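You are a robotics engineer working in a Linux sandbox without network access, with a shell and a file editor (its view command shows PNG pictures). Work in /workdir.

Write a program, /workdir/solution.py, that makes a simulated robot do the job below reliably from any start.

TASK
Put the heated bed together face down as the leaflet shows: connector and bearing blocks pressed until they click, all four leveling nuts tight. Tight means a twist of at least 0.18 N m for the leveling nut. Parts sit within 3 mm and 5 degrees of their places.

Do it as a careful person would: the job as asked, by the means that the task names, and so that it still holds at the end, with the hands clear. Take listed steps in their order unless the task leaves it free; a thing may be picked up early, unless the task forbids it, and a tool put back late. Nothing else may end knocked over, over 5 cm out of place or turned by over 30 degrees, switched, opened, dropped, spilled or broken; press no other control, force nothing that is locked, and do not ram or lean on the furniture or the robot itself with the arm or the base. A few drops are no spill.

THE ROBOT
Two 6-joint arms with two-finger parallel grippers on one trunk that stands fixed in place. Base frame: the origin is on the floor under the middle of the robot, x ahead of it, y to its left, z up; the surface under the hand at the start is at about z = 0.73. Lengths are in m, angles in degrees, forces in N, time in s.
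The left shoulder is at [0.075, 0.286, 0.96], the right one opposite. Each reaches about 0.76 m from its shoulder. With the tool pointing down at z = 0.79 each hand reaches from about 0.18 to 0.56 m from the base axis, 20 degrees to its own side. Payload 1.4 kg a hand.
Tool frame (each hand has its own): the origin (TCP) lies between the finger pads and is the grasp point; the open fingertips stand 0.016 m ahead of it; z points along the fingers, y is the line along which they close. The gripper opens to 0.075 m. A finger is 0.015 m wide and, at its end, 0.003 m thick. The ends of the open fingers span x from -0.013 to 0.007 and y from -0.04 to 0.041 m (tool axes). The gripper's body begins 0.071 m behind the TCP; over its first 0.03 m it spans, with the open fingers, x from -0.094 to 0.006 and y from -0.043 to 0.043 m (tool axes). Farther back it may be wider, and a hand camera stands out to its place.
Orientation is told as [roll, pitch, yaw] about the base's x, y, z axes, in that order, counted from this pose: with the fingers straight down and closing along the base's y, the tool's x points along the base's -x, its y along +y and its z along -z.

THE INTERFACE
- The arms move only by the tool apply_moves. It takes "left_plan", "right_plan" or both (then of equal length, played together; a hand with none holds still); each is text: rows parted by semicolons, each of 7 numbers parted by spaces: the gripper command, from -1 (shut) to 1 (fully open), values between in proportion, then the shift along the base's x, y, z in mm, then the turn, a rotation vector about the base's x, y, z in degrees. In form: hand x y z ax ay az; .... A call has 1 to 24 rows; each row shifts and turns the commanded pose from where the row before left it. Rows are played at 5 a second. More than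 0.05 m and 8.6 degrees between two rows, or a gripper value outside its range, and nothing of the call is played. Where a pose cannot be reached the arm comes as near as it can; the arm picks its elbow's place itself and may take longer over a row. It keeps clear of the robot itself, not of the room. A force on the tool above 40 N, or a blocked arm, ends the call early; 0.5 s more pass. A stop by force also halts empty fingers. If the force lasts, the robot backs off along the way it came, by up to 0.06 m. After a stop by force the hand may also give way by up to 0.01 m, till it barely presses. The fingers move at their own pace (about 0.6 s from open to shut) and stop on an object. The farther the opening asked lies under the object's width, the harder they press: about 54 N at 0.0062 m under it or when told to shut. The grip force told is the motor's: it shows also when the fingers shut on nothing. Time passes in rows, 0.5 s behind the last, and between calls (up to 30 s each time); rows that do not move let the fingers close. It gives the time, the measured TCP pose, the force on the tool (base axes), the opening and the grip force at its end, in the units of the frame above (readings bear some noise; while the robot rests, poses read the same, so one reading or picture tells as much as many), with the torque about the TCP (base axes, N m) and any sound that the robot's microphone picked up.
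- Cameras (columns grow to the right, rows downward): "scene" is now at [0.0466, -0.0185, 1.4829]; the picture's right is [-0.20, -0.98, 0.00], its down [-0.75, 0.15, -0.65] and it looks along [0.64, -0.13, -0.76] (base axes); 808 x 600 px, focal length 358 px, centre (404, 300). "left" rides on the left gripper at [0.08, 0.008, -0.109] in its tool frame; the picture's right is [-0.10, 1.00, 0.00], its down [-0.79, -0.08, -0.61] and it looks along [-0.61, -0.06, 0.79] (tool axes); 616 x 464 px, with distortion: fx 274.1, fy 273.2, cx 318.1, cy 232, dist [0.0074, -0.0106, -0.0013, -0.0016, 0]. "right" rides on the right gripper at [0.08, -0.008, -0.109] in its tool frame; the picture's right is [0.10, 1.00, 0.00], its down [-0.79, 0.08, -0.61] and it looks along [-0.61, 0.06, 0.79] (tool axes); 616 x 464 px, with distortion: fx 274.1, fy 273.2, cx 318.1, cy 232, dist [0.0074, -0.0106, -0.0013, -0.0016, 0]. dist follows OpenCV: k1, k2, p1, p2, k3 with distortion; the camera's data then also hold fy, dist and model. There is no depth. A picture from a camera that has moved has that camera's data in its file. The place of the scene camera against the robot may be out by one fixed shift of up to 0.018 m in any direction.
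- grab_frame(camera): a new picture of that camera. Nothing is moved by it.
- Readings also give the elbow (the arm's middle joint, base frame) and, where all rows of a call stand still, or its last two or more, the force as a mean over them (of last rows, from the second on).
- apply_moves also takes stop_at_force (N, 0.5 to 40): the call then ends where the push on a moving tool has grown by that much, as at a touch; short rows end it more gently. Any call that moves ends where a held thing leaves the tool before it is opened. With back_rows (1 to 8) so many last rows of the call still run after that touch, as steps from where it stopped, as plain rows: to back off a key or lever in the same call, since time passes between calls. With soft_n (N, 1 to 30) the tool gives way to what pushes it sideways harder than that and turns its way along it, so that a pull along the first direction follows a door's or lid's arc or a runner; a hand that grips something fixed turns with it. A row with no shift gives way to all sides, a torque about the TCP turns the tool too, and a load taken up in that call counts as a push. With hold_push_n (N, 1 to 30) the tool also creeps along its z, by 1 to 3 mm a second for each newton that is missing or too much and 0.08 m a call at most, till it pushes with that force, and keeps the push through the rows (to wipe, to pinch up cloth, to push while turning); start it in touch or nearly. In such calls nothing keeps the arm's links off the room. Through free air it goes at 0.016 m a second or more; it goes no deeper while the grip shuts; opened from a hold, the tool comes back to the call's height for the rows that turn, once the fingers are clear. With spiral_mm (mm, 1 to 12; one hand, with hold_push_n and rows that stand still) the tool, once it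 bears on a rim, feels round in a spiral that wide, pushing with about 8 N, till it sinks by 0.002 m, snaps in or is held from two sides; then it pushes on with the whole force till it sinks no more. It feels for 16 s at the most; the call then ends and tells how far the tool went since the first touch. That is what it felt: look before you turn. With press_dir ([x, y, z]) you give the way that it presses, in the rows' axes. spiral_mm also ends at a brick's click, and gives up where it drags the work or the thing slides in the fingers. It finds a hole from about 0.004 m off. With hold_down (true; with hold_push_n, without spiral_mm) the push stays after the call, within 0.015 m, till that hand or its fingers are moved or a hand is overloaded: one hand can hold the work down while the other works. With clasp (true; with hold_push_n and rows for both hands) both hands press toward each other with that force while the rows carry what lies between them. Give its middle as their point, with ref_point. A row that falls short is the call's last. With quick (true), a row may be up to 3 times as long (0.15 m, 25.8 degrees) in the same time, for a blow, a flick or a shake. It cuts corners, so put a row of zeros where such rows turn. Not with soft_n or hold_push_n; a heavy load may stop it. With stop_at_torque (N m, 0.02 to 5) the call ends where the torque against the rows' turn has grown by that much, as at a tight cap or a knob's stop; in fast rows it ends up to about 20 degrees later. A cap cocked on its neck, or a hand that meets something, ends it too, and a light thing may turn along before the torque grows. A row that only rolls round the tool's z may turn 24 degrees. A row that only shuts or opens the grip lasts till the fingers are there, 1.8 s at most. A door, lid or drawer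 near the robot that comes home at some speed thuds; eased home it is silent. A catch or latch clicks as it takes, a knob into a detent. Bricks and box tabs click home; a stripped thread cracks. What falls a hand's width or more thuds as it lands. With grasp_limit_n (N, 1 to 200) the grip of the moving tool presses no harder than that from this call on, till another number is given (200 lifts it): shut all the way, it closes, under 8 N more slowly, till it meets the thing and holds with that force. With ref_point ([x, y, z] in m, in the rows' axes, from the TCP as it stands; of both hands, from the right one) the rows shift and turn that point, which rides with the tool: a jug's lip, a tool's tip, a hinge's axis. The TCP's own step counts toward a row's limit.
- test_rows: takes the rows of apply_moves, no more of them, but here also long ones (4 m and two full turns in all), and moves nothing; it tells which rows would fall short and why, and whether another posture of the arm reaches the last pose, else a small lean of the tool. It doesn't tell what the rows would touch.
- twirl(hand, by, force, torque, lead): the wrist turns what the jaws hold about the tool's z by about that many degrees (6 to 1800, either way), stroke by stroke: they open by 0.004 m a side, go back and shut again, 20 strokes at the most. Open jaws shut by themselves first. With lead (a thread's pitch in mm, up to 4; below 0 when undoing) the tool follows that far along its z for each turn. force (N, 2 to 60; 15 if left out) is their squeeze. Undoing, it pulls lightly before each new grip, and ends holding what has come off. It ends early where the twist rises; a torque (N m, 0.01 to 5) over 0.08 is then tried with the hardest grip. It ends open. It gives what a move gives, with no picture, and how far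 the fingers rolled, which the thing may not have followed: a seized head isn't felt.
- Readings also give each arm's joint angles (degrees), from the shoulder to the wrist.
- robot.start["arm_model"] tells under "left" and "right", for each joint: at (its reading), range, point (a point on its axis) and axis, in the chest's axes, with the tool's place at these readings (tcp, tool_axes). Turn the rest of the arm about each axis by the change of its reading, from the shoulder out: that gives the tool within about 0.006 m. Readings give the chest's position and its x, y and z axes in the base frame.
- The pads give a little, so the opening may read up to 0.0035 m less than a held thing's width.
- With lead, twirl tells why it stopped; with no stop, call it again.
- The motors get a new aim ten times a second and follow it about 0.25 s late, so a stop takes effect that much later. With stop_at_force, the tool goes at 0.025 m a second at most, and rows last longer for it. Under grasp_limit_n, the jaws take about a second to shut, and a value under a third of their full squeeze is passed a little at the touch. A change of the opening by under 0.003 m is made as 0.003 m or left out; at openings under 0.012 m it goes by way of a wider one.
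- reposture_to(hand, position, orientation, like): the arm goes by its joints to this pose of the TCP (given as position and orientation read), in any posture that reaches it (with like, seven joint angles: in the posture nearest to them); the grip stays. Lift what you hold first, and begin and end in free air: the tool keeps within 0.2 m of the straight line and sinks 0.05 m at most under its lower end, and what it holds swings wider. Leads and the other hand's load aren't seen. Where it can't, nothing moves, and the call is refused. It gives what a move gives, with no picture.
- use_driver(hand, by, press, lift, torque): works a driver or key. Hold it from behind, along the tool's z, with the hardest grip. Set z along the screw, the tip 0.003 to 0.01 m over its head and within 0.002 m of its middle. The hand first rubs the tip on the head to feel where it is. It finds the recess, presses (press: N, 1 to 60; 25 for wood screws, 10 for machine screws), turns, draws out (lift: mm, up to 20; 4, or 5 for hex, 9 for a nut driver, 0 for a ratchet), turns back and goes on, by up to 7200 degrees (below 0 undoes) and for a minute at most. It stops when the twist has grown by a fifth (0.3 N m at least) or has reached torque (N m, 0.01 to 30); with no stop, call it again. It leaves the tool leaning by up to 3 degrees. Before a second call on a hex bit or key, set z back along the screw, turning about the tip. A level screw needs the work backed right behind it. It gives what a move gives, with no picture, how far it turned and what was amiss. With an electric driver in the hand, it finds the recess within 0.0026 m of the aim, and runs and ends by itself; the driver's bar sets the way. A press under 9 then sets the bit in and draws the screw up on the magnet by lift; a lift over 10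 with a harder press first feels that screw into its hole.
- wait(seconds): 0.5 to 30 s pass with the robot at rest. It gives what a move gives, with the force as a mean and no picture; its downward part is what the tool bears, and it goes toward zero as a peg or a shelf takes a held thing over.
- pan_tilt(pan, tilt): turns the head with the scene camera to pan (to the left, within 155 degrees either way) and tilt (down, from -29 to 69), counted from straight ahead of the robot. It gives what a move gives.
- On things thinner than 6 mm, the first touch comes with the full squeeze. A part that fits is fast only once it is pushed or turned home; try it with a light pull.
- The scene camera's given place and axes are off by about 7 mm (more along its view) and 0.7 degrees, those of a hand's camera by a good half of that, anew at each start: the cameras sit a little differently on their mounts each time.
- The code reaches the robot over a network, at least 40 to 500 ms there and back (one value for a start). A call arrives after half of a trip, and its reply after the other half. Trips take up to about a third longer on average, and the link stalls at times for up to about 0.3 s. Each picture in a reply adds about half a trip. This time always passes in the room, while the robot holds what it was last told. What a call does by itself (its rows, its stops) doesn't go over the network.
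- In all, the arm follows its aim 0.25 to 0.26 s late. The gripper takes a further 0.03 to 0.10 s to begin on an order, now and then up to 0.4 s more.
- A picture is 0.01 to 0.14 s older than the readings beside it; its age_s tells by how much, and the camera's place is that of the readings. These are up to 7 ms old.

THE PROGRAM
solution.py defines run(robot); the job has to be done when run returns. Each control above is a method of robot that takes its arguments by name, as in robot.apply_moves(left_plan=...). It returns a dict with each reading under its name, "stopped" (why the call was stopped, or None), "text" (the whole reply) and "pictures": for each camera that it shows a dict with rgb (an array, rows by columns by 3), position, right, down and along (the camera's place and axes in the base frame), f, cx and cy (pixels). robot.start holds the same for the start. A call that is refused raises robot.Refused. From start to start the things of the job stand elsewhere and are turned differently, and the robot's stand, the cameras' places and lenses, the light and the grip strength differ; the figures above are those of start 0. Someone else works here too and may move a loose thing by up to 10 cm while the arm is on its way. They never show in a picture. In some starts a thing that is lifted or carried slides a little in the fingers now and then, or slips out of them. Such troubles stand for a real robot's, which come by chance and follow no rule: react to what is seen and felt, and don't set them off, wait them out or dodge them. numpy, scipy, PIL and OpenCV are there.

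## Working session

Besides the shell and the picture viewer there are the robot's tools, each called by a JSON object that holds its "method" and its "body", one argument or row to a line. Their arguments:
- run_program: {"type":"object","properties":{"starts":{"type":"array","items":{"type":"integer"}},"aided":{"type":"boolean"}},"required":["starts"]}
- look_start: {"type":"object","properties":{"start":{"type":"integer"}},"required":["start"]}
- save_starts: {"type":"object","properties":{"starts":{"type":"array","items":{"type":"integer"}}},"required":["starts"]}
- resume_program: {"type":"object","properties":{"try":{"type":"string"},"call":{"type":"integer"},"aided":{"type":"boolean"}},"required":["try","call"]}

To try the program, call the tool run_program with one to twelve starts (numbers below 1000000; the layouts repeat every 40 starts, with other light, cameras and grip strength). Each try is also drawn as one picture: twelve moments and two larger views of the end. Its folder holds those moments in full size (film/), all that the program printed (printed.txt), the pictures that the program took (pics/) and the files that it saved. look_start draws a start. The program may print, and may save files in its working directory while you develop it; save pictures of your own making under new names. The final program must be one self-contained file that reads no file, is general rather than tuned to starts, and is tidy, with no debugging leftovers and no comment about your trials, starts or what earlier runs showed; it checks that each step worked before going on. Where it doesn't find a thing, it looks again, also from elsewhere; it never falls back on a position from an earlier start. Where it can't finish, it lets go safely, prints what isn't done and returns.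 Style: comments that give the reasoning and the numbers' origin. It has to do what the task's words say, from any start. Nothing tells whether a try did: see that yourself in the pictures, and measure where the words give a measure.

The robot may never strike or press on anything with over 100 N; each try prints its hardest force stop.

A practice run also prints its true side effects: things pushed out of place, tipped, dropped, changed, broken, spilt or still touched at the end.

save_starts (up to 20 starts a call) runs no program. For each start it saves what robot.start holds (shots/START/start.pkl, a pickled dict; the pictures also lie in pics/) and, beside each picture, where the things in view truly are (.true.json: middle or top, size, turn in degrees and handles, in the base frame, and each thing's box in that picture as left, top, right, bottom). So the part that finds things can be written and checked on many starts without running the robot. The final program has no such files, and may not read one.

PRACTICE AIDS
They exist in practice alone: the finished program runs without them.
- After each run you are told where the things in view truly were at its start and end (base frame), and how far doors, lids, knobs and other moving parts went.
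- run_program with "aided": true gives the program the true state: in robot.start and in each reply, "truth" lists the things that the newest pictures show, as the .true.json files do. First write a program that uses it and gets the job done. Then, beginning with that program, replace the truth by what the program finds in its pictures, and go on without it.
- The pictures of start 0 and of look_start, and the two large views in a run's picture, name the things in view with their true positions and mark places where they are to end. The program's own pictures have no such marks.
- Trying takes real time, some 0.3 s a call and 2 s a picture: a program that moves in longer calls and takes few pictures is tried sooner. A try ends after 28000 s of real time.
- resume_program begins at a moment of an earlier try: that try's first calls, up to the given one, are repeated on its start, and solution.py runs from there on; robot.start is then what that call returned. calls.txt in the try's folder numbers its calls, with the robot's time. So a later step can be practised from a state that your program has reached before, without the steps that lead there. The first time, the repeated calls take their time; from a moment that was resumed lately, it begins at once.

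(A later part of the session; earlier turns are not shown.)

```bash
cd /workdir; cat src/90_job.py src/60_cell.py; grep -n ARM_STAND src/*.py
```

```text
# ---------------------------------------------------------------------------
# The job, in the leaflet's order.
# ---------------------------------------------------------------------------

class Step:
    """One part and its seat on the plate (mm). lowest: how far below or above that the hand has to have room."""

    def __init__(self, kind, place, fit, lowest=0):
        self.kind, self.seat, self.fit, self.lowest = kind, pose(p=np.array(place) * MM), fit, lowest * MM

    def part(self, cell):
        there = (part for part in cell.mounted if norm((part.pose - self.seat)[:3, 3]) < MM)
        return next((part for part in there if part.kind is self.kind), None)

    def done(self, cell):
        return self.part(cell) is not None and self.part(cell).tight


STEPS = [Step(RELIEF, (*STUDS[0], 0), fit_relief),
         Step(CONNECTOR, (*SOCKET, 0), fit_connector, -2),
         Step(SHORT_SPACER, (*STUDS[0], 5), fit_spacer),
         *(Step(TALL_SPACER, (*stud, 0), fit_spacer) for stud in STUDS[1:]),
         Step(CARRIAGE, (0, 0, 18), fit_carriage),
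         *(Step(BLOCK, (x, 0, 22), fit_block, -2) for x in (-22, 22)),
         *(Step(NUT, (*stud, 22), fit_nut, 3) for stud in STUDS)]
SNAPPING, UNDER_CARRIAGE = (CONNECTOR, BLOCK), (RELIEF, SHORT_SPACER, TALL_SPACER)


def choose_carry(cell, step):
    """Of the loose parts of this kind the nearest that can go straight to the seat, else the cheapest.
    If other parts keep the hands from all of them, one of those is put aside."""
    seat, options = cell.plate @ step.seat, []
    goals = twins(step.kind, shifted(seat, step.lowest * UP))
    parts = sorted((p for p in cell.loose if p.kind is step.kind), key=lambda p: norm(p.centre - seat[:3, 3]))
    for part in parts:
        with contextlib.suppress(Trouble):
            options.append((part, next_carry(cell, part, goals)))
            if options[-1][1].final and not options[-1][1].bold:
                return options[-1]
    if options:
        return min(options, key=lambda option: option[1].cost)
    for part in parts:
        others = sorted((p for p in cell.loose if p is not part), key=lambda p: norm(p.centre - part.centre))
        things = cell.furniture() + cell.assembly()
        for other in others[::-1] if within_grasp(cell, part, things, True) else ():
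            if within_grasp(cell, part, things + [(other.kind.shape, other.pose)], True):
                things.append((other.kind.shape, other.pose))
                continue
            with contextlib.suppress(Trouble):
                return other, next_carry(cell, other, reserved=[(PLATE, pose(p=p.centre)) for p in (part, other)])
    raise Trouble(f"no grip brings the {step.kind.name} to its place" if parts else f"no {step.kind.name} is found")


def hemmed_in(cell, plate):
    """The loose parts that no hand could take any more when their turn comes, with the plate at this pose."""
    def built_before(kind):
        last = max(i for i, step in enumerate(STEPS) if step.kind is kind)
        return [(PLATE, plate)] + [(step.kind.shape, plate @ step.seat) for step in STEPS[:last]]

    return [part for part in cell.loose if not within_grasp(cell, part, cell.furniture() + built_before(part.kind))
            and within_grasp(cell, part, cell.furniture(), True)]


def make_room(cell):
    """Brings the bare plate near, having put aside the parts that it would run into or shut off."""
    stuck = []
    for _ in range(14):
        goal = better_place(cell, stuck)
        way = [cell.plate] if goal is None else swept(cell, goal)
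        parts = ([] if goal is None else in_the_way(cell, goal)) + hemmed_in(cell, way[-1])
        parts = [part for part in dict.fromkeys(parts) if part not in stuck and part.kind is not CARRIAGE]
        reserved = [(PLATE, T) for T in way] + [(step.kind.shape, way[-1] @ step.seat) for step in STEPS]
        if parts:
            try:
                carry = next_carry(cell, parts[0], reserved=reserved)
            except Trouble:
                stuck.append(parts[0])
                continue
            P('===== aside', parts[0].kind.name, carry.cost, carry.arm.side, parts[0].centre * 1e3, carry.goal[:3, 3] * 1e3)  #D
            set_down(take(cell, parts[0], carry), carry.goal)
        elif goal is None:
            return
        else:
            drag_plate(cell, goal)


def check_underneath(cell, views):
    """The relief and the spacers sit loose, so that they may have been taken off again meanwhile."""
    gone = [part for part in cell.mounted if part.kind in UNDER_CARRIAGE and has_gone(cell, part, views)]
    cell.mounted = [part for part in cell.mounted if part not in gone]
    if gone:
        raise Trouble(f"the {gone[0].kind.name} has left its place")


def uncover(cell):
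    """Takes the carriage back to its rails if it is on, as a part below it has to be put on anew."""
    for part in [part for part in cell.mounted if part.kind is CARRIAGE]:
        cell.mounted.remove(part)
        cell.loose.append(Part(CARRIAGE, cell.plate @ part.pose))
    for part in [part for part in cell.loose if part.kind is CARRIAGE and norm(part.centre - cell.plate[:3, 3]) < 0.05]:
        carry = next_carry(cell, part, twins(CARRIAGE, cell.fixtures[0][1]))
        set_down(take(cell, part, carry), carry.goal)


def mount(cell, step):
    if step.kind in UNDER_CARRIAGE:
        uncover(cell)
    if step.kind is CARRIAGE:
        check_underneath(cell, [])
    for _ in range(6):
        part, carry = choose_carry(cell, step)
        P('=====', carry.arm.reply['time'], part.kind.name, 'final' * carry.final, 'cost', carry.cost, carry.arm.side, 'from', part.centre * 1e3, deg(angle_between(part.pose[:3, 2], UP)), 'to', carry.goal[:3, 3] * 1e3, deg(angle_between(carry.goal[:3, 2], UP)), 'tilts', *[deg(angle_between((T @ carry.tool)[:3, 2], -UP)) for T in (carry.start, carry.goal)], carry.tool[:3, 3] * 1e3, carry.width * 1e3, deg(carry.arm.joints(carry.goal @ carry.tool)).round())  #D
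        planned_on = cell.plate
        hold = take(cell, part, carry)
        if carry.final:
            cell.begun.add(STEPS.index(step))
            seat = shifted(inverse(planned_on) @ carry.goal, -step.lowest * UP)
            return put_on(hold, seat, step.fit)
        set_down(hold, carry.goal)
    raise Trouble(f"the {step.kind.name} cannot be got into a grip that suits its place")


def do(cell, step):
    part = step.part(cell) or mount(cell, step)
    if part.kind is NUT:
        screw_down(cell, part)
    elif part.kind in SNAPPING:
        if not part.tight:
            press_home(cell, part)
    else:
        views = [cell.look(cell.working, at_plate=True)]
        if part.kind is CARRIAGE:
            check_underneath(cell, views)
        if not in_place(cell, part, views):
            raise Trouble(f"the {part.kind.name} did not stay in its place")
        part.tight = True


def free_hand(cell):
    """Gets the working hand clear. What it holds goes back to where it was taken from."""
    arm, hold = cell.working, cell.hold
    if arm is None:
        return
    if hold and grips_it(arm, hold.carry.width):
        rise(arm, 40 * MM)
        set_down(hold, hold.carry.start)
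    cell.hold = None
    if arm.grip < -0.9:
        arm.set_opening(arm.opening + 12 * MM)
    rise(arm, 40 * MM)


def take_stock(cell):
    """After a mishap nothing is taken for granted: plate, mounted parts and loose parts are all looked at."""
    free_hand(cell)
    cell.check_plate()
    for step in (STEPS[i] for i in sorted(cell.begun)):
        part = step.part(cell)
        if part is None:  # one that is missing may have slipped out of the fingers right into its place
            part = seated(step.kind, step.seat)
            if missing(cell, step.kind) and in_place(cell, part):
                cell.mounted.append(part)
            continue
        fast = part.kind in START_HEIGHTS and part.raised < START_HEIGHTS[part.kind] / 2
        hidden = part.kind in UNDER_CARRIAGE and not any(other.kind is CARRIAGE for other in cell.loose)
        if not fast and not hidden and not in_place(cell, part):
            cell.mounted.remove(part)
    survey(cell)


def assemble(cell):
    """Does whichever step comes first of those not done. A step may fail eight times before the job is given up."""
    failures, fresh = collections.Counter(), False
    while True:
        if "pop" in cell.sounds and cell.hold is None:  # something has come loose, and the sound does not tell what
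            cell.sounds.clear()
            for part in cell.mounted:
                if part.kind in SNAPPING:
                    part.raised, part.tight, fresh = START_HEIGHTS[part.kind], False, False
        step = next((step for step in STEPS if not step.done(cell)), None)
        try:
            if not cell.calibrated:
                cell.calibrate()
                survey(cell)
            elif not fresh:
                take_stock(cell)
            fresh = True
            for part in [part for part in cell.loose if too_far(cell, part)]:
                rake(cell, part)
            if not cell.mounted:
                make_room(cell)
            step = next((step for step in STEPS if not step.done(cell)), None)
            if step is None:
                return
            checkpoint(cell, f'{STEPS.index(step):02d}')  #D
            do(cell, step)
        except (Trouble, cell.robot.Refused) as trouble:
            P('TROUBLE', trouble, cell.working and cell.working.reply['time'], where(trouble))  #D
            failures[step] += 1
            if failures[step] > 8:
                raise Trouble(str(trouble)) from trouble
            if cell.working:
                cell.mishaps.append((cell.working, cell.working.tool()))
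            fresh = False


def run(robot):
    cell = Cell(robot)
    try:
        assemble(cell)
    except Trouble as trouble:
        print(f"Stopped, because {trouble}.")
        with contextlib.suppress(Trouble, robot.Refused):
            free_hand(cell)
    for arm in cell.arms.values():
        with contextlib.suppress(Trouble, robot.Refused):
            park(arm)
    left = collections.Counter(step.kind.name for step in STEPS if not step.done(cell))
    undone = ", ".join(f"{n} x {name}" for name, n in left.items())
    print(f"Not done: {undone}." if left else "The heated bed is together.")


# ---------------------------------------------------------------------------
# The work place: what is where, and looking.
# ---------------------------------------------------------------------------

class Cell:
    def __init__(self, robot):
        self.robot = robot
        self.sounds = []     # all snaps and pops so far
        self.arms = {side: Arm(robot, side, self.sounds) for side in SIDES}
        self.gauge = self.board = self.working = None
        self.calibrated = False
        self.hold = None     # the part in a hand
        self.loose = []      # the parts that lie about
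        self.doubtful = []   # those of them that have to be looked at anew
        self.mounted = []    # the parts that are in place, with their poses on the plate
        self.begun = set()   # the numbers of the steps for which a part has been brought to the plate
        self.fixtures = []   # (shape, pose) of what else is in the way
        self.mishaps = []    # (arm, its tool's pose) at which something has gone wrong

    @property
    def plate(self):
        return self.gauge.plate

    def assembly(self, but=None):
        return [(PLATE, self.plate)] + [(p.kind.shape, self.plate @ p.pose) for p in self.mounted if p is not but]

    def furniture(self):
        return [(BOARD, self.board), (LEAFLET, self.board)] + self.fixtures

    def things(self, but=None):
        """(shape, pose) of all that is on the table."""
        loose = [(part.kind.shape, part.pose) for part in self.loose if part is not but]
        return self.furniture() + self.assembly() + loose

    def nearer_arm(self, point):
        return self.arms["left" if point[1] > 0 else "right"]

    def use(self, arm):
        park(self.arms[SIDES[1 - SIDES.index(arm.side)]])
        self.working = arm
        return arm

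    def grab(self, camera):
        reply = self.robot.grab_frame(camera=camera)
        self.sounds += heard(reply)
        return View(reply["pictures"][camera])

    def scene(self):
        for arm in self.arms.values():
            park(arm)
        return self.grab("scene")

    def snap(self, arm):
        """A hand camera's picture, posed by the arm's model, with the hand's own outline marked."""
        view = self.grab(arm.side)
        view.arm, view.state, view.opening = arm, arm.state(), arm.opening
        self.mark_hand(view)
        return view

    def mark_hand(self, view):
        view.pose = view.arm.camera(view.state)
        view.hand = inverse(view.pose) @ view.arm.tool(view.state)
        view.free[3:-3, 3:-3] = 1
        for side in (1, -1):
            view.cover(apply(view.tool, finger(view.opening, side) * MM), 3 if view.arm.calibrated else 14)
        view.cover(apply(view.tool, np.array(list(itertools.product((-94, 8), (-45, 45), (-58, -75)))) * MM), 6)

    def spot_plate(self):
        """The plate's rough pose from the scene camera, which looks other ways if the plate does not show."""
        for pan, tilt in ((0, 60), (15, 50), (-15, 68)):
            self.robot.pan_tilt(pan=pan, tilt=tilt)
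            view = self.scene()
            T, contrast = search_plate(view)
            if contrast > 0.35:
                if self.board is None:
                    self.note_board([view])
                return T @ pose(rot_z(socket_side(view, T).argmax() * np.pi / 2))
        raise Trouble("the bed plate is not to be seen")

    def note_board(self, views):
        self.board = find_board(views)
        for arm in self.arms.values():
            arm.obstacles = [(ARM_STAND, np.eye(4)), (LEAFLET, inverse(self.board))]

    def settle_socket(self, views):
        scores = sum(socket_side(view, self.plate) for view in views)
        self.gauge.plate = self.plate @ pose(rot_z(scores.argmax() * np.pi / 2))

    def gauge_poses(self, arm):
        """Joints from which the plate is in view, drawn so that they differ as much as working poses do."""
        random, centre, out = np.random.default_rng(1), self.plate[:3, 3], []
        camera = View(self.robot.start["pictures"][arm.side])
        for _ in range(3000):
            turn, tilt, lean = rad(random.uniform((-80, -25, -25), (80, 35, 25)))
            place = np.r_[centre[:2] + random.uniform((-0.36, -0.33), (0.0, 0.33)), random.uniform(0.85, 0.95)]
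            T = pose(tool_axes(bearing(arm, place) + turn, tilt, lean), place)
            camera.pose = T @ arm.mount
            pixel = camera.project(centre)
            if 130 < pixel[0] < 490 and 60 < pixel[1] < 215 and norm(camera.eye - centre) < 0.4:
                q, points = arm.solve(T, rad(3)), hand_points(T)
                if q is not None and points[:, 2].min() > SAFE_Z + 0.02 and not crowded(arm, points, 45 * MM):
                    out.append(q)
        return out

    def calibrate(self):
        """Shows each camera the plate from nine poses, each as unlike the earlier ones as can be."""
        self.gauge, views = Gauge(self.arms, self.spot_plate()), []
        for arm in self.arms.values():
            poses, visited, good = np.array(self.gauge_poses(self.use(arm))), [], 0
            while good < 9:
                if len(visited) > 16 or not len(poses):
                    raise Trouble(f"the {arm.side} camera does not see the plate well enough")
                weights = (2, 1, 1, 1.5, 1.5, 0.7)  # for how far each joint ranges
                apart = [np.linalg.norm((poses - q) * weights, axis=1) for q in visited]
                worth = np.min(apart, axis=0) if visited else -np.linalg.norm(poses - poses.mean(0), axis=1) * 5
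                visited.append(poses[(worth - 0.15 * np.abs(poses - arm.q).max(1)).argmax()])
                travel(arm, visited[-1])
                views.append(self.snap(arm))
                good += bool(self.gauge.update(arm, views[-1]))
            arm.calibrated = True
        # The first pictures were weighed about a poor guess, so all are gone through once more.
        self.gauge.forget()
        for view in views:
            self.mark_hand(view)
            self.gauge.update(view.arm, view)
        for view in views:
            self.mark_hand(view)
        self.settle_socket(views)
        with contextlib.suppress(Trouble):  # else the board stays where the scene camera has seen it
            self.note_board(views)
        self.calibrated = True

    def look(self, arm, held=(), **options):
        """A picture from where the arm is; the plate, if in view, sets it and the arm's model right.
        held: (shape, pose) of what is in the hand."""
        view = self.snap(arm)
        covers = [(PLATE, pose(p=-2 * MM * UP))] + [(part.kind.shape, part.pose) for part in self.mounted]
        covers += [(shape, inverse(self.plate) @ T) for shape, T in held]
        carriage = next((part.pose for part in self.mounted if part.kind is CARRIAGE), None)
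        view.on_plate = self.gauge.update(arm, view, covers, carriage, **options)
        return view

    def look_at(self, arm, points, earlier=(), distance=0.0):
        """A picture of a point, or of at least a third of several, from a side that the earlier pictures did not
        take: a close one, or from that distance one of all around."""
        points = np.reshape(points, (-1, 3))
        point = points.mean(0)
        screens = [(shape, T) for shape, T in self.assembly() if shape.distance(apply(inverse(T), [point]))[0] > 4 * MM]

        def cost(option):
            q, eye = option[0], option[1][:3, 3]
            apart = min([angle_between(eye - point, view.eye - point) for view in earlier] + [rad(50)])
            hidden = max(3 * covered(points, eye, screens).mean() - 2, 0)
            slant = abs(angle_between(eye - point, UP) - rad(20 if distance else 35))
            return norm(eye - point) + 0.1 * slant - 0.3 * apart + 0.03 * norm(q - arm.q) + 0.3 * hidden

        for aside in rad([22, 8] if distance else [8, 28]):
            options = viewpoints(arm, point, aside, distance)
            if options:
                travel(self.use(arm), min(options, key=cost)[0])
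                if arm.opening < 30 * MM:  # the fingers would hide too much
                    arm.set_opening(60 * MM)
                return self.look(arm)
        raise Trouble(f"the {arm.side} camera cannot be brought near {point.round(2)}")

    def check_plate(self):
        """Makes sure where the plate lies, even if it has been moved far."""
        for shift, turn in ((3, 3), (12, 8), (12, 3)):
            anew = (shift, turn) == (12, 3)
            if anew:
                T = self.spot_plate()
                quarters = round((heading(self.plate) - heading(T)) / (np.pi / 2))
                self.gauge.plate = T @ pose(rot_z(quarters * np.pi / 2))
            self.gauge.loosen(shift * MM, rad(turn))
            views, centre = [], self.plate[:3, 3]
            for _ in range(2):
                views.append(self.look_at(self.nearer_arm(centre), centre, views, 0.26))
            if all(view.on_plate for view in views):
                if anew and not self.mounted:
                    self.settle_socket(views)
                return
        raise Trouble("the bed plate is not to be made out")
src/50_moves.py:10:ARM_STAND = Shape([(0, 160, -450, 450, 730, 905)], step=100)
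src/60_cell.py:85:            arm.obstacles = [(ARM_STAND, np.eye(4)), (LEAFLET, inverse(self.board))]
src/70_grasps.py:18:        solids = [apply(T, solid) for shape, T in [*things, (ARM_STAND, np.eye(4))] for solid in shape.solids]
```

```bash
cd /workdir; cat src/15_parts.py; cat tmp/rl.py; ls runs | tail -15; ls runs/041_start85 | head -40
```

```text
# ---------------------------------------------------------------------------
# The things of the job, in mm, measured by fitting edges in close-up pictures.
# A part's origin is under its middle (the relief's: under its stud hole), as it
# stands in the assembly. The plate's origin is the middle of its upper face,
# with the socket towards +y. The board's +y points away from the robot.
# ---------------------------------------------------------------------------

# Heights are counted from the plate, which the cameras measure best; the table is "at about 0.73".
TABLE_Z, BOARD_Z, PLATE_Z = 0.730, 0.742, 0.7488
STUDS = [(-55, 55), (55, 55), (55, -55), (-55, -55)]
SOCKET = (5, 60)
BOARD = Shape([(-350, 350, -150, 150, -12, 0)], step=20)
BOARD_HALF = BOARD.corners[:, :2].max(0)
PLATE = Shape([(-75, 75, -75, 75, -6.8, 0), (-5.4, 15.4, 53.1, 66.9, 0, 7)],
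              [(x, y, 2.7, 0, 31) for x, y in STUDS] + [(-32, 55, 2.5, 0, 7)], step=4)
# The leaflet leans back by 27 degrees from a foot 50 mm behind the board; here as four steps.
LEAFLET = Shape([(-260, 260, 185 + z / 2, 400, -12, z + 65) for z in (0, 65, 130, 195)], step=100)
# The two rails on which the carriage waits, in its axes.
RAILS = Shape([(x - 5, x + 5, -32, 32, -9, -0.5) for x in (-29, 29)], step=20)


class Kind:
    """A kind of part. rests: the ways it can lie, as turns from upright. period: the turn about its upright
    after which it looks the same, 0 if it is round. spot: its radius as a spot of colour on the table.
    holds: where it can be pinched: the turn of the closing line from its y, its width there, and points in
    the middle between the pads, each with a cost for being a poorer one."""

    def __init__(self, name, count, shape, rests, period, spot, holds):
        self.name, self.count, self.shape, self.period, self.spot = name, count, shape, rad(period), spot * MM
        self.rests, self.holds = [rot(rad(r)) for r in rests], holds


def spacer_shape(height):
    return Shape(rods=[(0, 0, 7.8, 0, height)], rings=[((0, 0, z), 2.8, 2) for z in (0, height)])


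UPRIGHT, OVER, ON_X, ON_Y = (0, 0, 0), (180, 0, 0), (0, 90, 0), (90, 0, 0)
RELIEF = Kind("strain relief", 1,
              Shape([(-9, 32, -8, 8, 0, 4.8), (13.6, 30.5, 8, 38, 0, 4), (13.6, 16, 8, 38, 0, 13),
                     (28.1, 30.5, 8, 38, 0, 13)],
                    rings=[((x, 0, z), 2.8, 2) for x in (0, 23) for z in (0, 4.8)], step=2),
              [UPRIGHT, (0, 100, 0), (153, 0, 0), OVER, ON_Y, (-90, 0, 0)], 360, 18,
              [(90, 16.9, {(22, 17, 8): 0, (22, 23, 8): 0.3, (22, 30, 7): 1}),
               (0, 16, {(-2, 0, 5): 0.5, (2, 0, 5): 0.5})])
CONNECTOR = Kind("connector", 1,
                 Shape([(-9, 9, -6, 6, 7, 20), (-8, 8, -4.5, 4.5, 0, 7)],
                       rings=[((x, 0, 20), 1.8, 2) for x in (-4.2, 4.2)], step=1.3),
                 [UPRIGHT, OVER, ON_X, ON_Y], 180, 11,
                 [(0, 12, {(0, 0, 15): 0}), (90, 18, {(0, 0, 15): 0, (0, -2.5, 14): 0.4, (0, 2.5, 14): 0.4})])
SHORT_SPACER = Kind("short spacer", 1, spacer_shape(13), [UPRIGHT, ON_Y], 0, 9, [(0, 16, {(0, 0, 7.5): 0})])
TALL_SPACER = Kind("tall spacer", 3, spacer_shape(18), [UPRIGHT, ON_Y], 0, 10,
                   [(0, 16, {(0, 0, 9): 0, (0, 0, 12): 0.1})])
CARRIAGE = Kind("carriage", 1,
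                Shape([(44, 66, -66, 66, 0, 4), (-66, -44, -66, 66, 0, 4), (-44, 44, -22, 22, 0, 4)],
                      [(x, y, 2, 4, 10) for x in (-22, 22) for y in (-10, 10)],
                      [((x, y, 4), 2.9, 2) for x, y in STUDS], step=4),
                [UPRIGHT], 180, 0,
                [(0, 44, {(0, 0, 3): 0}), (90, 22, {(x, y, 3): 1.5 for x in (-55, 55) for y in (-42, 42)})])
# A block is 26 x 32 x 25, but its rounded edges show a little further in.
SEAM = [(12.6 * x, 15.85 * y, 6.8) for x, y in ((1, 1), (-1, 1), (-1, -1), (1, -1))]
BLOCK = Kind("bearing block", 2,
             Shape([(-12.6, 12.6, -15.85, 15.85, 0, 24.55)],
                   rings=[((0, y, 16.2), r, 1) for y in (-16.7, 16.7) for r in (3.8, 7.6)],
                   lines=list(zip(SEAM, SEAM[1:] + SEAM[:1])), step=2),
             [UPRIGHT, OVER, ON_X, ON_Y], 180, 17, [(0, 32, {(0, 0, 14): 0}), (90, 26, {(0, 0, 14): 0})])
NUT = Kind("leveling nut", 4,
           Shape(rods=[(0, 0, 19, 3, 12.4), (0, 0, 7, 0, 3)], rings=[((0, 0, 12.6), r, 2) for r in (2.5, 4.9)], step=2),
           [UPRIGHT, OVER, ON_Y], 0, 19, [(0, 38, {(0, 0, 7.7): 0, (0, 0, 9.5): 0.4})])
KINDS = (RELIEF, CONNECTOR, SHORT_SPACER, TALL_SPACER, CARRIAGE, BLOCK, NUT)
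# A block's four sides and a nut's two faces have much the same edges: these poses put one in another's place.
# Marks tell them apart, the bearings' steel ends and the ring of brass; each with its centre, radius and normal.
LOOK_ALIKES = {BLOCK: [turned(np.eye(4), rot_y(k * np.pi / 2), 12.3 * MM * UP) for k in range(4)],
               NUT: [turned(np.eye(4), rot_x(k * np.pi), 7.7 * MM * UP) for k in range(2)]}
MARKS = {BLOCK: [((0, 16.7 * out, 16.2), 6, (0, out, 0)) for out in (1, -1)], NUT: [((0, 0, 12.6), 3.7, (0, 0, 1))]}
# How high over their seats these sit before they are pressed in or screwed down.
START_HEIGHTS = {CONNECTOR: 1.5 * MM, BLOCK: 1.5 * MM, NUT: 5 * MM}


class Part:
    def __init__(self, kind, T):
        self.kind, self.pose = kind, T
        self.raised, self.tight = 0.0, False  # once mounted: how high it still sits, and whether it is done with

    @property
    def centre(self):
        return apply(self.pose, self.kind.shape.centre)


def lowest(kind, T):
    return apply(T, kind.shape.corners)[:, 2].min()


def highest(kind, T):
    return apply(T, kind.shape.corners)[:, 2].max()


def finger(opening, side):
    """The corners of one finger, in mm: 3 mm thick at its tip, 26 mm at its root on the camera's side."""
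    return np.array([(x, side * (opening / MM / 2 + y), z) for x, z, thick in
                     ((6.5, 16, 3), (-7, 16, 3), (6.5, -58, 26), (-94, -58, 9)) for y in (0, thick)])


@functools.lru_cache(None)
def gripper_points(opening_mm):
    """Points on the skin of the hand, close together near the fingertips; and for each, how far it has to keep
    from things beside it and below it. That grows by 4 in 100 from the tips, for a lean of 2 degrees, and
    beyond the fingers also makes up for the gaps between the points."""
    points = []
    for side in (1, -1):
        corners = finger(opening_mm * MM, side)
        for z in (16, 13, 10, 6, 2, -3, -9, -16, -24, -34, -46, -58):
            share = (16 - z) / 74
            near = corners[0:2] + share * (corners[4:6] - corners[0:2])
            far = corners[2:4] + share * (corners[6:8] - corners[2:4])
            points += [a + t * (b - a) for a, b in zip(near, far) for t in np.linspace(0, 1, 3 + int(6 * share))]
    on_fingers = len(points)
    points += itertools.product(np.linspace(-94, 6, 5), np.linspace(-45, 45, 4), (-62, -101))  # body
    points += itertools.product((-76, -12), (-32, 32), (-140, -200))                           # wrist
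    camera = rot_y(rad(-38))  # a 30 mm cube behind the lens, which sits 8 mm to one side or the other
    points += [camera @ p + (80, 0, -109) for p in itertools.product((-16, 16), (-25, 0, 25), (1, -32))]
    points = np.array(points, float)
    lean = 0.04 * np.maximum(np.hypot(points[:, 0], points[:, 2] - 16) - 7, 0)
    beyond = np.arange(len(points)) >= on_fingers
    return points * MM, (lean + 8 * beyond) * MM, (1.2 + lean + 2 * beyond) * MM
"""loading of runs: views with poses"""
import sys,glob,json,pickle,os
sys.path.insert(0,'/workdir/dev')
src=''.join(open(f).read() for f in sorted(glob.glob('/workdir/src/*.py')))
exec(''.join(l for l in src.splitlines(True) if not l.rstrip().endswith('#D'))); exec(open('/workdir/dev/tools.py').read())
def P(*a,file='log'):
    if file=='log': print(*[round(float(x),2) if isinstance(x,(float,np.floating)) else x for x in a])
def pic_files(run):
    calls=[int(l.split()[0]) for l in open(f'/workdir/runs/{run}/calls.txt') if 'grab_frame' in l]
    fs=sorted(glob.glob(f'/workdir/runs/{run}/pics/*.png'),key=lambda f:int(os.path.basename(f).split('_')[0])); fs=[f for f in fs if not os.path.basename(f).startswith('000')]
    return dict(zip(calls[-len(fs):],fs))
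def read_view(f):
    p=json.load(open(f[:-4]+'.json')); p['rgb']=cv2.imread(f)[...,::-1].copy(); return View(p)
def looks(run,lo=0,hi=99999):
    arms=restore(None,sorted(glob.glob(f'/workdir/runs/{run}/c[01]*.pkl'))[-1]).arms
    fs=pic_files(run); f=open(f'/workdir/runs/{run}/looks.pkl','rb')
    while True:
        try: n,name,kind,T,vp,tool,op,side=pickle.load(f)
        except EOFError: return
        if lo<=n<=hi and n in fs:
            v=read_view(fs[n]); v.pose,v.opening,v.call,v.name,v.kind,v.T,v.side=vp,op,n,name,named()[kind],T,side
            v.hand=inverse(arms[side].mount@moved(np.eye(4),arms[side].errors[MOUNT]))
            for s in (1,-1): v.cover(apply(v.tool,finger(op,s)*MM),3)
            yield v
def cell_at(run,call):
    cs=sorted(glob.glob(f'/workdir/runs/{run}/c[01]*.pkl'),key=lambda f:int(f[:-4].split('_')[-1]))
    cs=[c for c in cs if int(c[:-4].split('_')[-1])<=call] or cs[:1]
    return restore(None,cs[-1])
def posed_view(run,call,cell,opening=0.06,fs=None):
    f=(fs or pic_files(run))[call]; v=read_view(f); side='left' if 'left' in f else 'right'; arm=cell.arms[side]
    q=joints_for(side,v.pose@inverse(arm.mount)); v.arm,v.state,v.opening,v.call=arm,(q,weight_torques(side,q),np.zeros(6)),opening,call
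    cell.mark_hand(v); return v
040_start92
040_start93
040_start95
040_start97
041_start108
041_start110
041_start135
041_start144
041_start80
041_start83
041_start85
041_start89
041_start91
041_start99
042_start85
c00_147.pkl
c01_226.pkl
c02_301.pkl
c03_358.pkl
c04_386.pkl
c04_449.pkl
c05_479.pkl
c06_513.pkl
c07_558.pkl
c08_599.pkl
c08_693.pkl
c08_714.pkl
c08_735.pkl
c08_756.pkl
c08_777.pkl
c08_798.pkl
c08_819.pkl
c08_840.pkl
calls.txt
film
film.png
gauge.txt
glides.txt
log.txt
looks.pkl
pics
printed.txt
pulses.txt
s
solution.py
```

```bash
cd /workdir; cat src/88_near.py; cat tmp/mock.py
```

```text
# ---------------------------------------------------------------------------
# Bringing things near. A part has to be within about 0.69 m of an arm's base to be
# pinched, and the plate's studs within 0.53 m for the hand to turn about them.
# ---------------------------------------------------------------------------

def too_far(cell, part):
    """Up to 0.68 m a slight grip is still surer than raking."""
    far = norm((part.centre - ARM_BASE[cell.nearer_arm(part.centre).side])[:2])
    return far > 0.64 and part.kind is not CARRIAGE and not within_grasp(cell, part, cell.furniture(), far < 0.68)


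def rake(cell, part):
    """Rolled onto its side, the hand can tilt further before its camera meets the table, and reaches 4 cm more.
    The shut fingers are laid over the part's far edge and draw it 45 mm closer, pressing with 3 N. On its flat top
    they would only slide, so they go as far beyond the edge, and as steeply, as the arm allows."""
    arm, terrain, best = cell.nearer_arm(part.centre), Terrain(cell.things(part)), (np.inf,)
    corners = apply(part.pose, part.kind.shape.corners) - part.centre
    turns, tilts = rad(range(-24, 25, 8)), rad(range(48, 67, 3))
    for turn, tilt, roll, beyond in itertools.product(turns, tilts, rad([90, -90]), np.array([4, 9, 14]) * MM):
        R = tool_axes(bearing(arm, part.centre) + turn, tilt) @ rot_z(roll)
        out = unit(R[:, 2] * (1, 1, 0))
        tips = part.centre + ((corners @ out).max() + beyond) * out + corners[:, 2].max() * UP
        way = np.array([pose(R, tips - back * out - R @ TIPS) for back in np.arange(0, 46, 5) * MM])
        path = terrain.distance(part.centre + way[:, :3, 3] - way[0, :3, 3]).min()
        cost = 0.1 * posture_costs(arm, way).max() + 5 * (path < part.kind.spot + 3 * MM) + 4 * tilt - 150 * beyond
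        if terrain.room(shifted(way, -4 * MM * UP), 0).min() > 3 * MM:
            best = min(best, (cost, way, out), key=lambda b: b[0])
    if not np.isfinite(best[0]):
        return
    (_, way, out), planned = best, part.centre
    P('===== rake', part.kind.name, best[0], planned * 1e3, deg(arm.joints(way[0])), deg(angle_between(way[0][:3, 2], -UP)), (apply(way[0], TIPS) - planned) @ out * 1e3)  #D
    cell.use(arm).set_opening(0, HARDEST)
    cell.doubtful.append(part)
    travel(arm, arm.reach(shifted(way[0], 20 * MM * UP)), exact=True)
    if not measure_again(cell, arm, part, 9 * MM):
        raise Trouble(f"the {part.kind.name} is no longer where it was")
    way = shifted(way, part.centre - planned)
    arm.aim(way[0], TIPS, (2 * MM, rad(4), rad(5)), (4 * MM, 9 * MM))
    arm.lower(6 * MM - arm.gap(way[0], TIPS)[2], TIPS)
    P('  raking', mmdeg(arm.gap(way[0], TIPS)), arm.reading('force')); shot(cell.look(arm), part.kind, part.pose, 'rake')  #D
    down = arm.spring(-3 * UP, TIPS)
    arm.glide([arm.reach(T) + down for T in way[1:]])
    P('  raked', mmdeg(arm.gap(way[-1], TIPS)), arm.reading('force')); shot(cell.look(arm), part.kind, shifted(part.pose, -0.045 * out), 'rake')  #D
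    rise(arm, 35 * MM)
    cell.loose.remove(part)
    if not any(examine(cell, part.kind, part.centre - back * out, thorough=True) for back in (35 * MM, 0)):
        raise Trouble(f"the {part.kind.name} is not to be seen after raking it")


PLATE_CORNERS = np.array([(x, y, 0) for x in (-75, 75) for y in (-75, 75)]) * MM
WORK_POINTS = np.array([(x, y, 0) for x, y in (*STUDS, SOCKET)]) * MM


def awkwardness(T, board):
    """Grows as the studs get too far from the arms or too close to their stand; as they stand out over the board's
    edge, where pressing tips the plate; and as the plate leaves the middle, where either arm can bring parts."""
    points = apply(T, WORK_POINTS)
    far = np.min([np.linalg.norm((points - base)[:, :2], axis=1) for base in ARM_BASE.values()], axis=0)
    out = (np.abs(apply(inverse(board), points)[:, :2]) - BOARD_HALF).max(1)
    costs = np.logaddexp(0, (far - 0.515) / 0.008) + np.exp((0.33 - points[:, 0]) / 0.015)
    return (costs + np.logaddexp(0, out / 0.003 + 1)).sum() + 6 * abs(T[1, 3])


def swept(cell, goal):
    """The plate's poses on the way to the goal."""
    gap = difference(goal, cell.plate)
    return [moved(cell.plate, gap * t) for t in np.linspace(0, 1, int(norm(gap[:3]) / 0.03) + 3)[1:]]


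def in_the_way(cell, goal):
    """The loose parts that the plate comes within 15 mm of; it swings a little as it is drawn."""
    places = [inverse(T) for T in swept(cell, goal)]
    outlines = [(part, apply(part.pose, part.kind.shape.corners)) for part in cell.loose]
    return [part for part, corners in outlines
            if any(np.abs(apply(T, corners)[:, :2]).max(1).min() < 90 * MM for T in places)]


def carriage_grips(cell):
    """For each arm the tool's poses, in the plate's axes, with which it could both take the carriage and put it on."""
    grips, seats = grips_for(CARRIAGE, False), twins(CARRIAGE, pose(p=18 * MM * UP))
    starts = [T for part in cell.loose if part.kind is CARRIAGE for T in twins(CARRIAGE, part.pose)]
    if not starts:
        return {}
    takes = np.isfinite(stance_costs(cell, grips, starts, Terrain(cell.furniture())).min(1) + grips.cost)
    return {arm: np.vstack([seat @ grips.tool[way] for seat in seats]) for arm, way in zip(cell.arms.values(), takes)}


def better_place(cell, stuck):
    """The best pose for the plate on the board, or None if it is not worth moving. stuck: parts that stay."""
    grips = carriage_grips(cell)

    def strain(T):
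        """The carriage is too flat to be set down on the way and change hands, so one arm has to reach both places."""
        costs = [posture_costs(arm, T @ tools).min(initial=np.inf) for arm, tools in grips.items()]
        return np.clip(3 * (min(costs, default=0) - 1.5), 0, 30)  # up to 1.5 the arm is well within its reach

    options, now = [], awkwardness(cell.plate, cell.board) + strain(cell.plate)
    for turn, x, y in itertools.product(rad(np.arange(-45, 46, 7.5)), np.arange(-28, 29, 2), np.arange(-8, 9)):
        T = pose(rot_z(turn) @ cell.plate[:3, :3], np.r_[apply(cell.board, (0.01 * x, 0.01 * y, 0))[:2], PLATE_Z])
        if (np.abs(apply(inverse(cell.board) @ T, PLATE_CORNERS)[:, :2]) < BOARD_HALF + 8 * MM).all():
            effort = 1 + 4 * norm(T[:3, 3] - cell.plate[:3, 3]) + abs(turn)
            options.append((awkwardness(T, cell.board) + effort, T))
    best = (now, None)
    for cost, T in sorted(options, key=lambda option: option[0]):
        if cost < best[0]:
            parts = in_the_way(cell, T)
            if not any(part.kind is CARRIAGE or part in stuck for part in parts):
                best = min(best, (cost + strain(T) + 0.7 * len(parts), T), key=lambda b: b[0])
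    P('better place', now, best[0], cell.plate[:3, 3] * 1e3, None if best[1] is None else mmdeg(difference(best[1], cell.plate)), [posture_costs(arm, (cell.plate if best[1] is None else best[1]) @ tools).min(initial=40) for arm, tools in grips.items()])  #D
    return best[1]


def drag_plate(cell, goal):
    """Takes the plate by a stud and draws it towards the goal, as far as one grip reaches. A stud in front is
    best, as the plate trails behind it; and its weight is borne best with the fingers closing towards its middle."""
    start, terrain, best = cell.plate, Terrain(cell.things()), (np.inf,)
    gap = difference(goal, start)
    axes = [tool_axes(azimuth, tilt) for azimuth in rad(range(0, 360, 15)) for tilt in rad(range(0, 40, 8))]
    for stud in np.array([(x, y, 19) for x, y in STUDS]) * MM:
        grips = np.array([pose(R, stud - 6 * MM * R[:, 2]) for R in axes])
        outward = unit(stud * (1, 1, 0))
        costs = 1.5 * np.abs(grips[:, :3, 0] @ outward) - 1.5 * unit(gap[:3]) @ start[:3, :3] @ outward
        costs = np.where(terrain.room(start @ grips, 35 * MM) > 4 * MM, costs, np.inf)
        for arm, share in itertools.product(cell.arms.values(), (1, 0.7, 0.4)):
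            postures = [posture_costs(arm, moved(start, gap * share * t) @ grips) for t in (0, 0.5, 1)]
            total = costs + 0.5 * np.max(postures, axis=0) + 8 * (1 - share)
            best = min(best, (total.min(), arm, grips[total.argmin()], share), key=lambda b: b[0])
    if not np.isfinite(best[0]):
        raise Trouble("no hand reaches a stud of the bed plate")
    _, arm, grip, share = best
    P('drag', best[0], arm.side, share, grip[:3, 3] * 1e3, deg(angle_between(grip[:3, 2], -UP)))  #D
    cell.use(arm).set_opening(35 * MM, LIGHT)
    hover_over(arm, terrain, start @ grip, 35 * MM, 30 * MM)
    if cell.look(arm, at_plate=True).on_plate is None:
        raise Trouble("the bed plate is no longer where it was")
    start = cell.plate
    descend(arm, start @ grip, terrain.room([start @ grip], 35 * MM)[0])
    arm.set_opening(0)
    arm.set_opening(0, HARDEST)
    if arm.opening > 2 * MM:
        gap = gap * share + np.r_[9 * MM * unit(gap[:3]), 0, 0, 0]  # by so much the arm yields to the plate's drag
        n = int(max(norm(gap[:3]) / (5 * MM), abs(gap[5]) / rad(2))) + 2
        way = [shifted(moved(start, gap * t), 3 * MM * (t < 1) * UP) @ grip for t in eased(n)]
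        arm.glide([arm.reach(T) for T in way])
        T = arm.tool() @ inverse(grip)
        cell.gauge.plate = pose(rot_z(heading(T)), (*T[:2, 3], PLATE_Z))
    P('  dragged', arm.opening * 1e3, arm.reading('force'), mmdeg(difference(cell.plate, goal)))  #D
    arm.set_opening(35 * MM)
    rise(arm, 35 * MM)
    cell.gauge.loosen(8 * MM, rad(6))
    cell.check_plate()
"""dry run of the whole job with perfect perception: finds python errors, reach failures, collisions, time"""
import sys,time,json,glob,pickle,traceback,os
src=''.join(open(f).read() for f in sorted(glob.glob('/workdir/src/*.py')))
exec(src); exec(open('/workdir/dev/tools.py').read())
VERB=os.environ.get('V'); OUT=[]
def P(*a,file='log'):
    if file!='log': return
    if VERB: print(*[round(float(x),2) if isinstance(x,(float,np.floating)) else x for x in a],flush=True)
    if a[0]=='=====': OUT.append(f"{KEY[[k for k in KINDS if k.name==a[2]][0]][:4]}{'' if a[3] else '~'}{a[6][0]}{a[5]:.0f}")
    if a[0]=='===== aside': OUT.append(f'aside:{a[1][:4]}{a[2]:.0f}')
    if a[0]=='drag': OUT.append('DRAG')
    if a[0]=='better place' and a[4] is None: OUT.append(f'<{a[1]:.1f} at {a[3][:2].round()} carr {np.round(a[5],1)}>')
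    if a[0]=='===== rake': OUT.append(f'(tilt {a[5]:.0f} past {a[6]:.0f})')
    if a[0]=='  spanner': OUT.append(f'[{a[1][0]}{a[4]:.0f}/{a[6]-a[7]:.0f}]')
    if a[0]=='TROUBLE': OUT.append(f'\n   TROUBLE({a[1]}; {a[3]})')
def shot(*a,**k): pass
def checkpoint(c,n):
    if sum('TROUBLE' in o for o in OUT)>1: raise KeyError('two troubles')
    if int(n)>=int(os.environ.get('UNTIL',99)): raise StopIteration
def truth_gap(*a): return ''
class Refused(Exception): pass
rng=np.random.default_rng(0)
class Mock:
    Refused=Refused
    def __init__(s,n):
        s.start=pickle.load(open(f'/workdir/shots/{n}/start.pkl','rb')); s.time=0; s.calls=0; s.pics=0; s.width=0; s.sound=''; s.turn=0; s.tz=.07; s.cell=None; s.key=None
        s.q={d:read_joints(d,s.start) for d in SIDES}; s.cmd={d:read_tool(d,s.start) for d in SIDES}; s.open={d:.075 for d in SIDES}
    def reply(s,stopped=None):
        s.calls+=1; r={'time':round(s.time,1),'stopped':stopped,'text':'heard: '+s.sound}; s.sound=''
        for d in SIDES:
            q=s.q[d]; T=chain(d,q)[0]; R=T[:3,:3]@POINTING_DOWN; g=1 if d=='right' else -1
            r.update({d+'_position':T[:3,3].tolist(),d+'_orientation':deg([math.atan2(R[2,1],R[2,2]),-math.asin(R[2,0]),heading(R)]),d+'_opening':s.open[d],
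              d+'_joint angles':deg([g*q[0],q[1],0,q[2],q[3],np.pi/2-g*q[4],-g*q[5]]),d+'_force':[0,0,0],d+'_wrist_torque':[0,0,s.tz],d+'_grip_force':0})
        return r
    def follow(s,d):
        q=joints_for(d,s.cmd[d]); q[5]=s.q[d][5]+(q[5]-s.q[d][5]+np.pi)%(2*np.pi)-np.pi
        if not np.isfinite(q).all() or (q<JOINT_LOW-rad([5,5,14,6,6,6])).any() or (q>JOINT_HIGH+rad(6)).any():
            OUT.append(f'\n   LIMIT({deg(q).round()} {[f.name for f in traceback.extract_stack()][-7:-3]})'); return
        e=q-s.q[d]; s.q[d]=s.q[d]+np.sign(e)*np.maximum(np.abs(e)-LAG,0)
    def apply_moves(s,**k):
        d='left' if 'left_plan' in k else 'right'; rows=np.array([[float(v) for v in r.split()] for r in k[d+'_plan'].split(';')]); assert len(rows)<=24
        Ts=[]; stopped=None; names=[f.name for f in traceback.extract_stack()]
        for r in rows:
            assert norm(r[1:4])<=50 and norm(r[4:])<=8.6 and abs(r[0])<=1,r
            s.cmd[d]=moved(s.cmd[d],np.r_[r[1:4]*MM,rad(r[4:])]); q0=s.q[d][5]; s.follow(d); s.time+=.2; s.open[d]=max((r[0]+1)/2*.075,s.width-.0015 if r[0]<-.99 else 0)
            Ts.append(s.cell.arms[d].tool(s.cell.arms[d].state(s.q[d])))
            if 'stop_at_torque' in k:
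                s.turn+=abs(q0-s.q[d][5])/2/np.pi
                if s.turn>6: stopped='torque'; s.cmd[d]=chain(d,s.q[d])[0]; break
        s.tz=s.tz+.03 if 'tighten' in names and len(rows)==2 else .07
        if 'press' in names: s.sound='snap'
        s.time+=.8
        if 'travel' in names and s.cell.board is not None:
            c=s.cell; things=c.things(); key=[(id(a),b.tobytes()) for a,b in things]
            if key!=s.key: s.key=key; s.terr=Terrain(things)
            room=s.terr.room(Ts,s.open[d]); 
            if c.hold: room=np.minimum(room,[s.terr.distance(apply(T@c.hold.on_tool,c.hold.kind.shape.corners)).min()-1e-3 for T in Ts])
            if room[2:].size and room[2:].min()<0: OUT.append(f'\n   HIT({room.min()*1e3:.0f} row {room.argmin()}/{len(room)} at {Ts[room.argmin()][:3,3]*1e3} {names[-7:-4]})')
        return s.reply(stopped)
    def reposture_to(s,hand,position,orientation,like=None):
        r,p,y=rad(orientation); s.cmd[hand]=pose(rot_z(y)@rot_y(p)@rot_x(r)@POINTING_DOWN,position); s.follow(hand); s.time+=2.5; return s.reply()
def pulse(s,step):
    r=s.robot; r.q[s.side]=r.q[s.side]+step+(step!=0)*rng.normal(size=6)*PULSE_SCATTER*.7; r.cmd[s.side]=s.command=chain(s.side,s.q)[0]; r.time+=1.4; s.note(r.reply()); return True
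Arm.pulse=pulse
_wob=Arm.wobble
def wobble(s,*a):
    _wob(s,*a); h=s.robot.cell.hold
    if h.kind is CONNECTOR:
        T=h.pose.copy(); T[:3,3]=apply(h.cell.plate,(.005,.06,.003)); s.robot.q[s.side]=s.reach(h.tool_for(T)); s.note(s.robot.reply()); s.robot.cmd[s.side]=s.command=chain(s.side,s.q)[0]
Arm.wobble=wobble
def look(c,arm,held=(),**k):
    v=View(c.robot.start['pictures'][arm.side]); v.pose,v.on_plate=arm.camera(),100; v.hand=inverse(v.pose)@arm.tool(); c.robot.pics+=1; c.robot.calls+=1; c.robot.time+=1; return v
Cell.look=look
class Sight:
    def __init__(s,view,kind,b=()): s.view=view; s.kind=kind; s.shape=kind.shape
    def score(s,T): return .8
def refine(sights,T,doubt,**k):
    if 'screw_down' in [f.name for f in traceback.extract_stack()]: T=T.copy(); T[2,3]=PLATE_Z+.022+max(6-ROBOT[0].turn,0)*.0008
    return T,.8
def likely_poses(sights,turns,point,reach,count): return [pose(turns[0],point-turns[0]@sights[0].kind.shape.centre)]
def has_gone(c,p,v): return False
_take,_drag,_screw,_set=take,drag_plate,screw_down,set_down
def take(c,p,k): c.robot.width=k.width; return _take(c,p,k)
def drag_plate(c,g): c.robot.width=.006; return _drag(c,g)
def screw_down(c,n): c.robot.width=.038; c.robot.turn=0; return _screw(c,n)
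_rake=rake
def rake(c,p):
    import types; c.robot.width=0; c.robot.last=types.SimpleNamespace(part=Part(p.kind,shifted(p.pose,.045*unit((ARM_BASE[c.nearer_arm(p.centre).side]-p.centre)*(1,1,0))))); OUT.append('RAKE'); return _rake(c,p)
def set_down(h,g): ROBOT[0].last=h; return _set(h,g)
def examine(c,kind,point,thorough=False):
    v=[c.look_at(c.nearer_arm(point),point)]; c.look_at(c.nearer_arm(point),point,v)
    T=c.robot.last.part.pose
    if kind.period==np.pi: T=max((T,T@pose(rot_z(np.pi))),key=lambda T:max((T[:3,:3]@r[2])[2] for r in kind.rests))
    F=laid_flat(kind,T)
    if F is None:
        rest=max(kind.rests,key=lambda r:(T[:3,:3]@r[2])[2]); up=T[:3,:3]@rest[2]
        if not kind.period and abs(T[2,2])<.6: up=unit(UP-T[:3,2]*T[2,2])
        F=turned(T,turn_onto(up,UP),apply(T,kind.shape.centre))
    p=Part(kind,F); p.pose=shifted(F,(ground(c.board,p.centre)-lowest(kind,F))*UP); c.loose.append(p); return p
def survey(c,attempts=2):
    for p in c.loose:
        v=[c.look_at(c.nearer_arm(p.centre),p.centre)]; c.look_at(c.nearer_arm(p.centre),p.centre,v)
    c.doubtful=[]
def calibrate(c):
    n=c.robot.n; seen={}; c.robot.cell=c
    for f in glob.glob(f'/workdir/shots/{n}/pics/*.true.json'):
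        d=json.load(open(f)); d=d if isinstance(d,list) else d.get('things',d)
        for t in d:
            if 'size' in t: seen[t['name'],tuple(t['centre'])]=t
    tr=list(seen.values()); g=lambda s:[t for t in tr if s in t['name']][0]
    t=g('bed plate'); c.gauge=Gauge(c.arms,pose(rot_z(rad(t['yaw'])),(*t['centre'][:2],PLATE_Z)))
    t=g('work board') if n!=15 else {'yaw':-90,'centre':(.59,0,.74)}; T=pose(rot_z(rad(t['yaw'])),(*t['centre'][:2],BOARD_Z)); c.board=T if T[0,1]>0 else T@pose(rot_z(np.pi))
    for t in tr:
        for k in KINDS:
            if KEY[k] in t['name']:
                p=np.array(t['centre']); Rm=rot_z(rad(t['yaw'])); tilt=t['tilt']
                if tilt>60:
                    Rm=Rm@rot_x(np.pi/2)
                    if tilt>170: Rm=Rm@rot_x(np.pi/2)
                elif tilt>2: Rm=rot(np.cross(UP,board_edge(c.board,p)[1])*rad(tilt))@Rm
                T=pose(Rm,p-Rm@k.shape.centre); c.loose.append(Part(k,T))
                if k is CARRIAGE: c.fixtures.append((RAILS,T))
    for k in KINDS:   # what the start pictures do not show
        while missing(c,k)>0:
            pl=free_places(c,k,Terrain(c.things()))[-1]; c.loose.append(Part(k,pose(p=pl))); OUT.append('(+'+KEY[k]+')')
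    for a in c.arms.values(): a.calibrated=True; a.obstacles=[(ARM_STAND,np.eye(4)),(LEAFLET,inverse(c.board))]
    c.calibrated=True
    c.robot.time+=100
Cell.calibrate=calibrate
if __name__=='__main__':
  for n in map(int,sys.argv[1:]):
    r=ROBOT[0]=Mock(n); r.n=n; OUT.clear(); t0=time.process_time()
    try:
        with contextlib.redirect_stdout(None if not VERB else sys.stdout): run(r)
    except StopIteration: pass
    except Exception: traceback.print_exc()
    print(n,' '.join(OUT),f'| {r.time:.0f}s calls {r.calls} pics {r.pics} cpu {time.process_time()-t0:.0f}',flush=True)
```

```bash
cd /workdir; python3 - <<'E'
import glob,re,numpy as np
for run in sorted(glob.glob('runs/04[01]_*')):
    v=[]
    for l in open(run+'/pulses.txt'):
        if 'anchor' in l:
            m=re.search(r'\[(.*)\]',l); v.append([float(x) for x in m.group(1).replace(',',' ').split()])
    v=np.abs(np.array(v)); print(run,len(v),v.max(0).round(1),(v.max(1)>3).sum())
E
grep anchor runs/041_start85/pulses.txt | tail -32 | head -20
```

```text
runs/040_start100 119 [0.3 0.8 1.3 0.7 0.4 1.4] 0
runs/040_start104 119 [0.2 0.7 1.  0.6 0.7 1.3] 0
runs/040_start105 154 [0.3 0.9 1.6 0.8 0.5 1.1] 0
runs/040_start82 128 [0.4 0.5 1.2 0.9 0.6 1.6] 0
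runs/040_start86 129 [0.3 1.  1.4 1.3 0.6 1.2] 0
runs/040_start87 130 [0.4 0.5 0.7 0.7 0.3 1.2] 0
runs/040_start92 141 [0.3 0.8 1.2 0.9 0.6 1.3] 0
runs/040_start93 150 [0.4 1.3 0.8 1.  0.6 1.5] 0
runs/040_start95 48 [0.4 1.4 1.7 1.4 0.3 0.6] 0
runs/040_start97 130 [ 4.9  3.9  1.5  0.8  1.7 97.5] 1
runs/041_start108 148 [0.5 0.8 1.1 0.9 0.6 1.5] 0
runs/041_start110 117 [0.2 0.7 0.9 0.9 0.7 1.6] 0
runs/041_start135 154 [0.3 1.5 1.2 1.  0.6 1.2] 0
runs/041_start144 169 [0.3 0.8 1.6 1.3 0.9 1.3] 0
runs/041_start80 134 [0.3 0.9 1.2 1.6 0.8 1.3] 0
runs/041_start83 138 [0.5 1.2 1.2 0.9 0.9 1.1] 0
runs/041_start85 45 [ 0.5  9.5  1.8 12.3  0.3  0.5] 1
runs/041_start89 148 [0.3 0.6 0.8 1.2 0.5 1.3] 0
runs/041_start91 151 [0.3 1.1 1.4 1.1 0.8 1.4] 0
runs/041_start99 133 [0.3 0.6 0.8 0.9 0.4 1.2] 0
anchor left 496.3 [ 0. -0.  0.  0.  0. -0.]
anchor right 524.6 [-0.   0.7 -0.4  0.3  0.  -0. ]
anchor right 529.6 [-0.  -0.   0.   0.1 -0.  -0. ]
anchor right 541.4 [ 0.1 -0.3  0.8 -0.6  0.2  0.1]
anchor right 547.3 [-0.   0.  -0.   0.1  0.1  0. ]
anchor left 584.6 [ 0.1 -0.1 -0.2  0.4  0.1 -0.1]
anchor left 599.0 [ 0.1 -0.3 -0.  -0.3 -0.1 -0.1]
anchor left 621.2 [-0.   0.1 -0.1  0.1 -0.   0. ]
anchor left 625.9 [-0.   0.1 -0.1  0.   0.   0. ]
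anchor left 628.0 [ 0.   0.1 -0.1  0.1  0.  -0.2]
anchor right 668.2 [ 0.2 -0.4  0.4 -0.1  0.1  0.1]
anchor right 680.0 [ 0.   0.1 -0.3  0.  -0.2 -0.1]
anchor right 708.2 [ 0.   0.3 -0.2 -0.   0.1 -0.1]
anchor right 735.6 [ 0.1  0.4 -0.2 -0.1  0.1  0. ]
anchor right 809.5 [-0.1  0.   0.4  0.  -0.  -0.1]
anchor right 822.4 [ 0.5  0.3 -0.2 -0.1 -0.1 -0.5]
anchor right 850.8 [-0.1  0.2 -0.1 -0.2  0.2 -0.3]
anchor right 860.9 [ 0. -0.  0.  0.  0. -0.]
anchor right 874.4 [ 0.1  0.1 -0.5  0.3  0.   0.1]
anchor left 906.6 [ 0.2 -0.2 -0.3 -0.   0.  -0.4]
```

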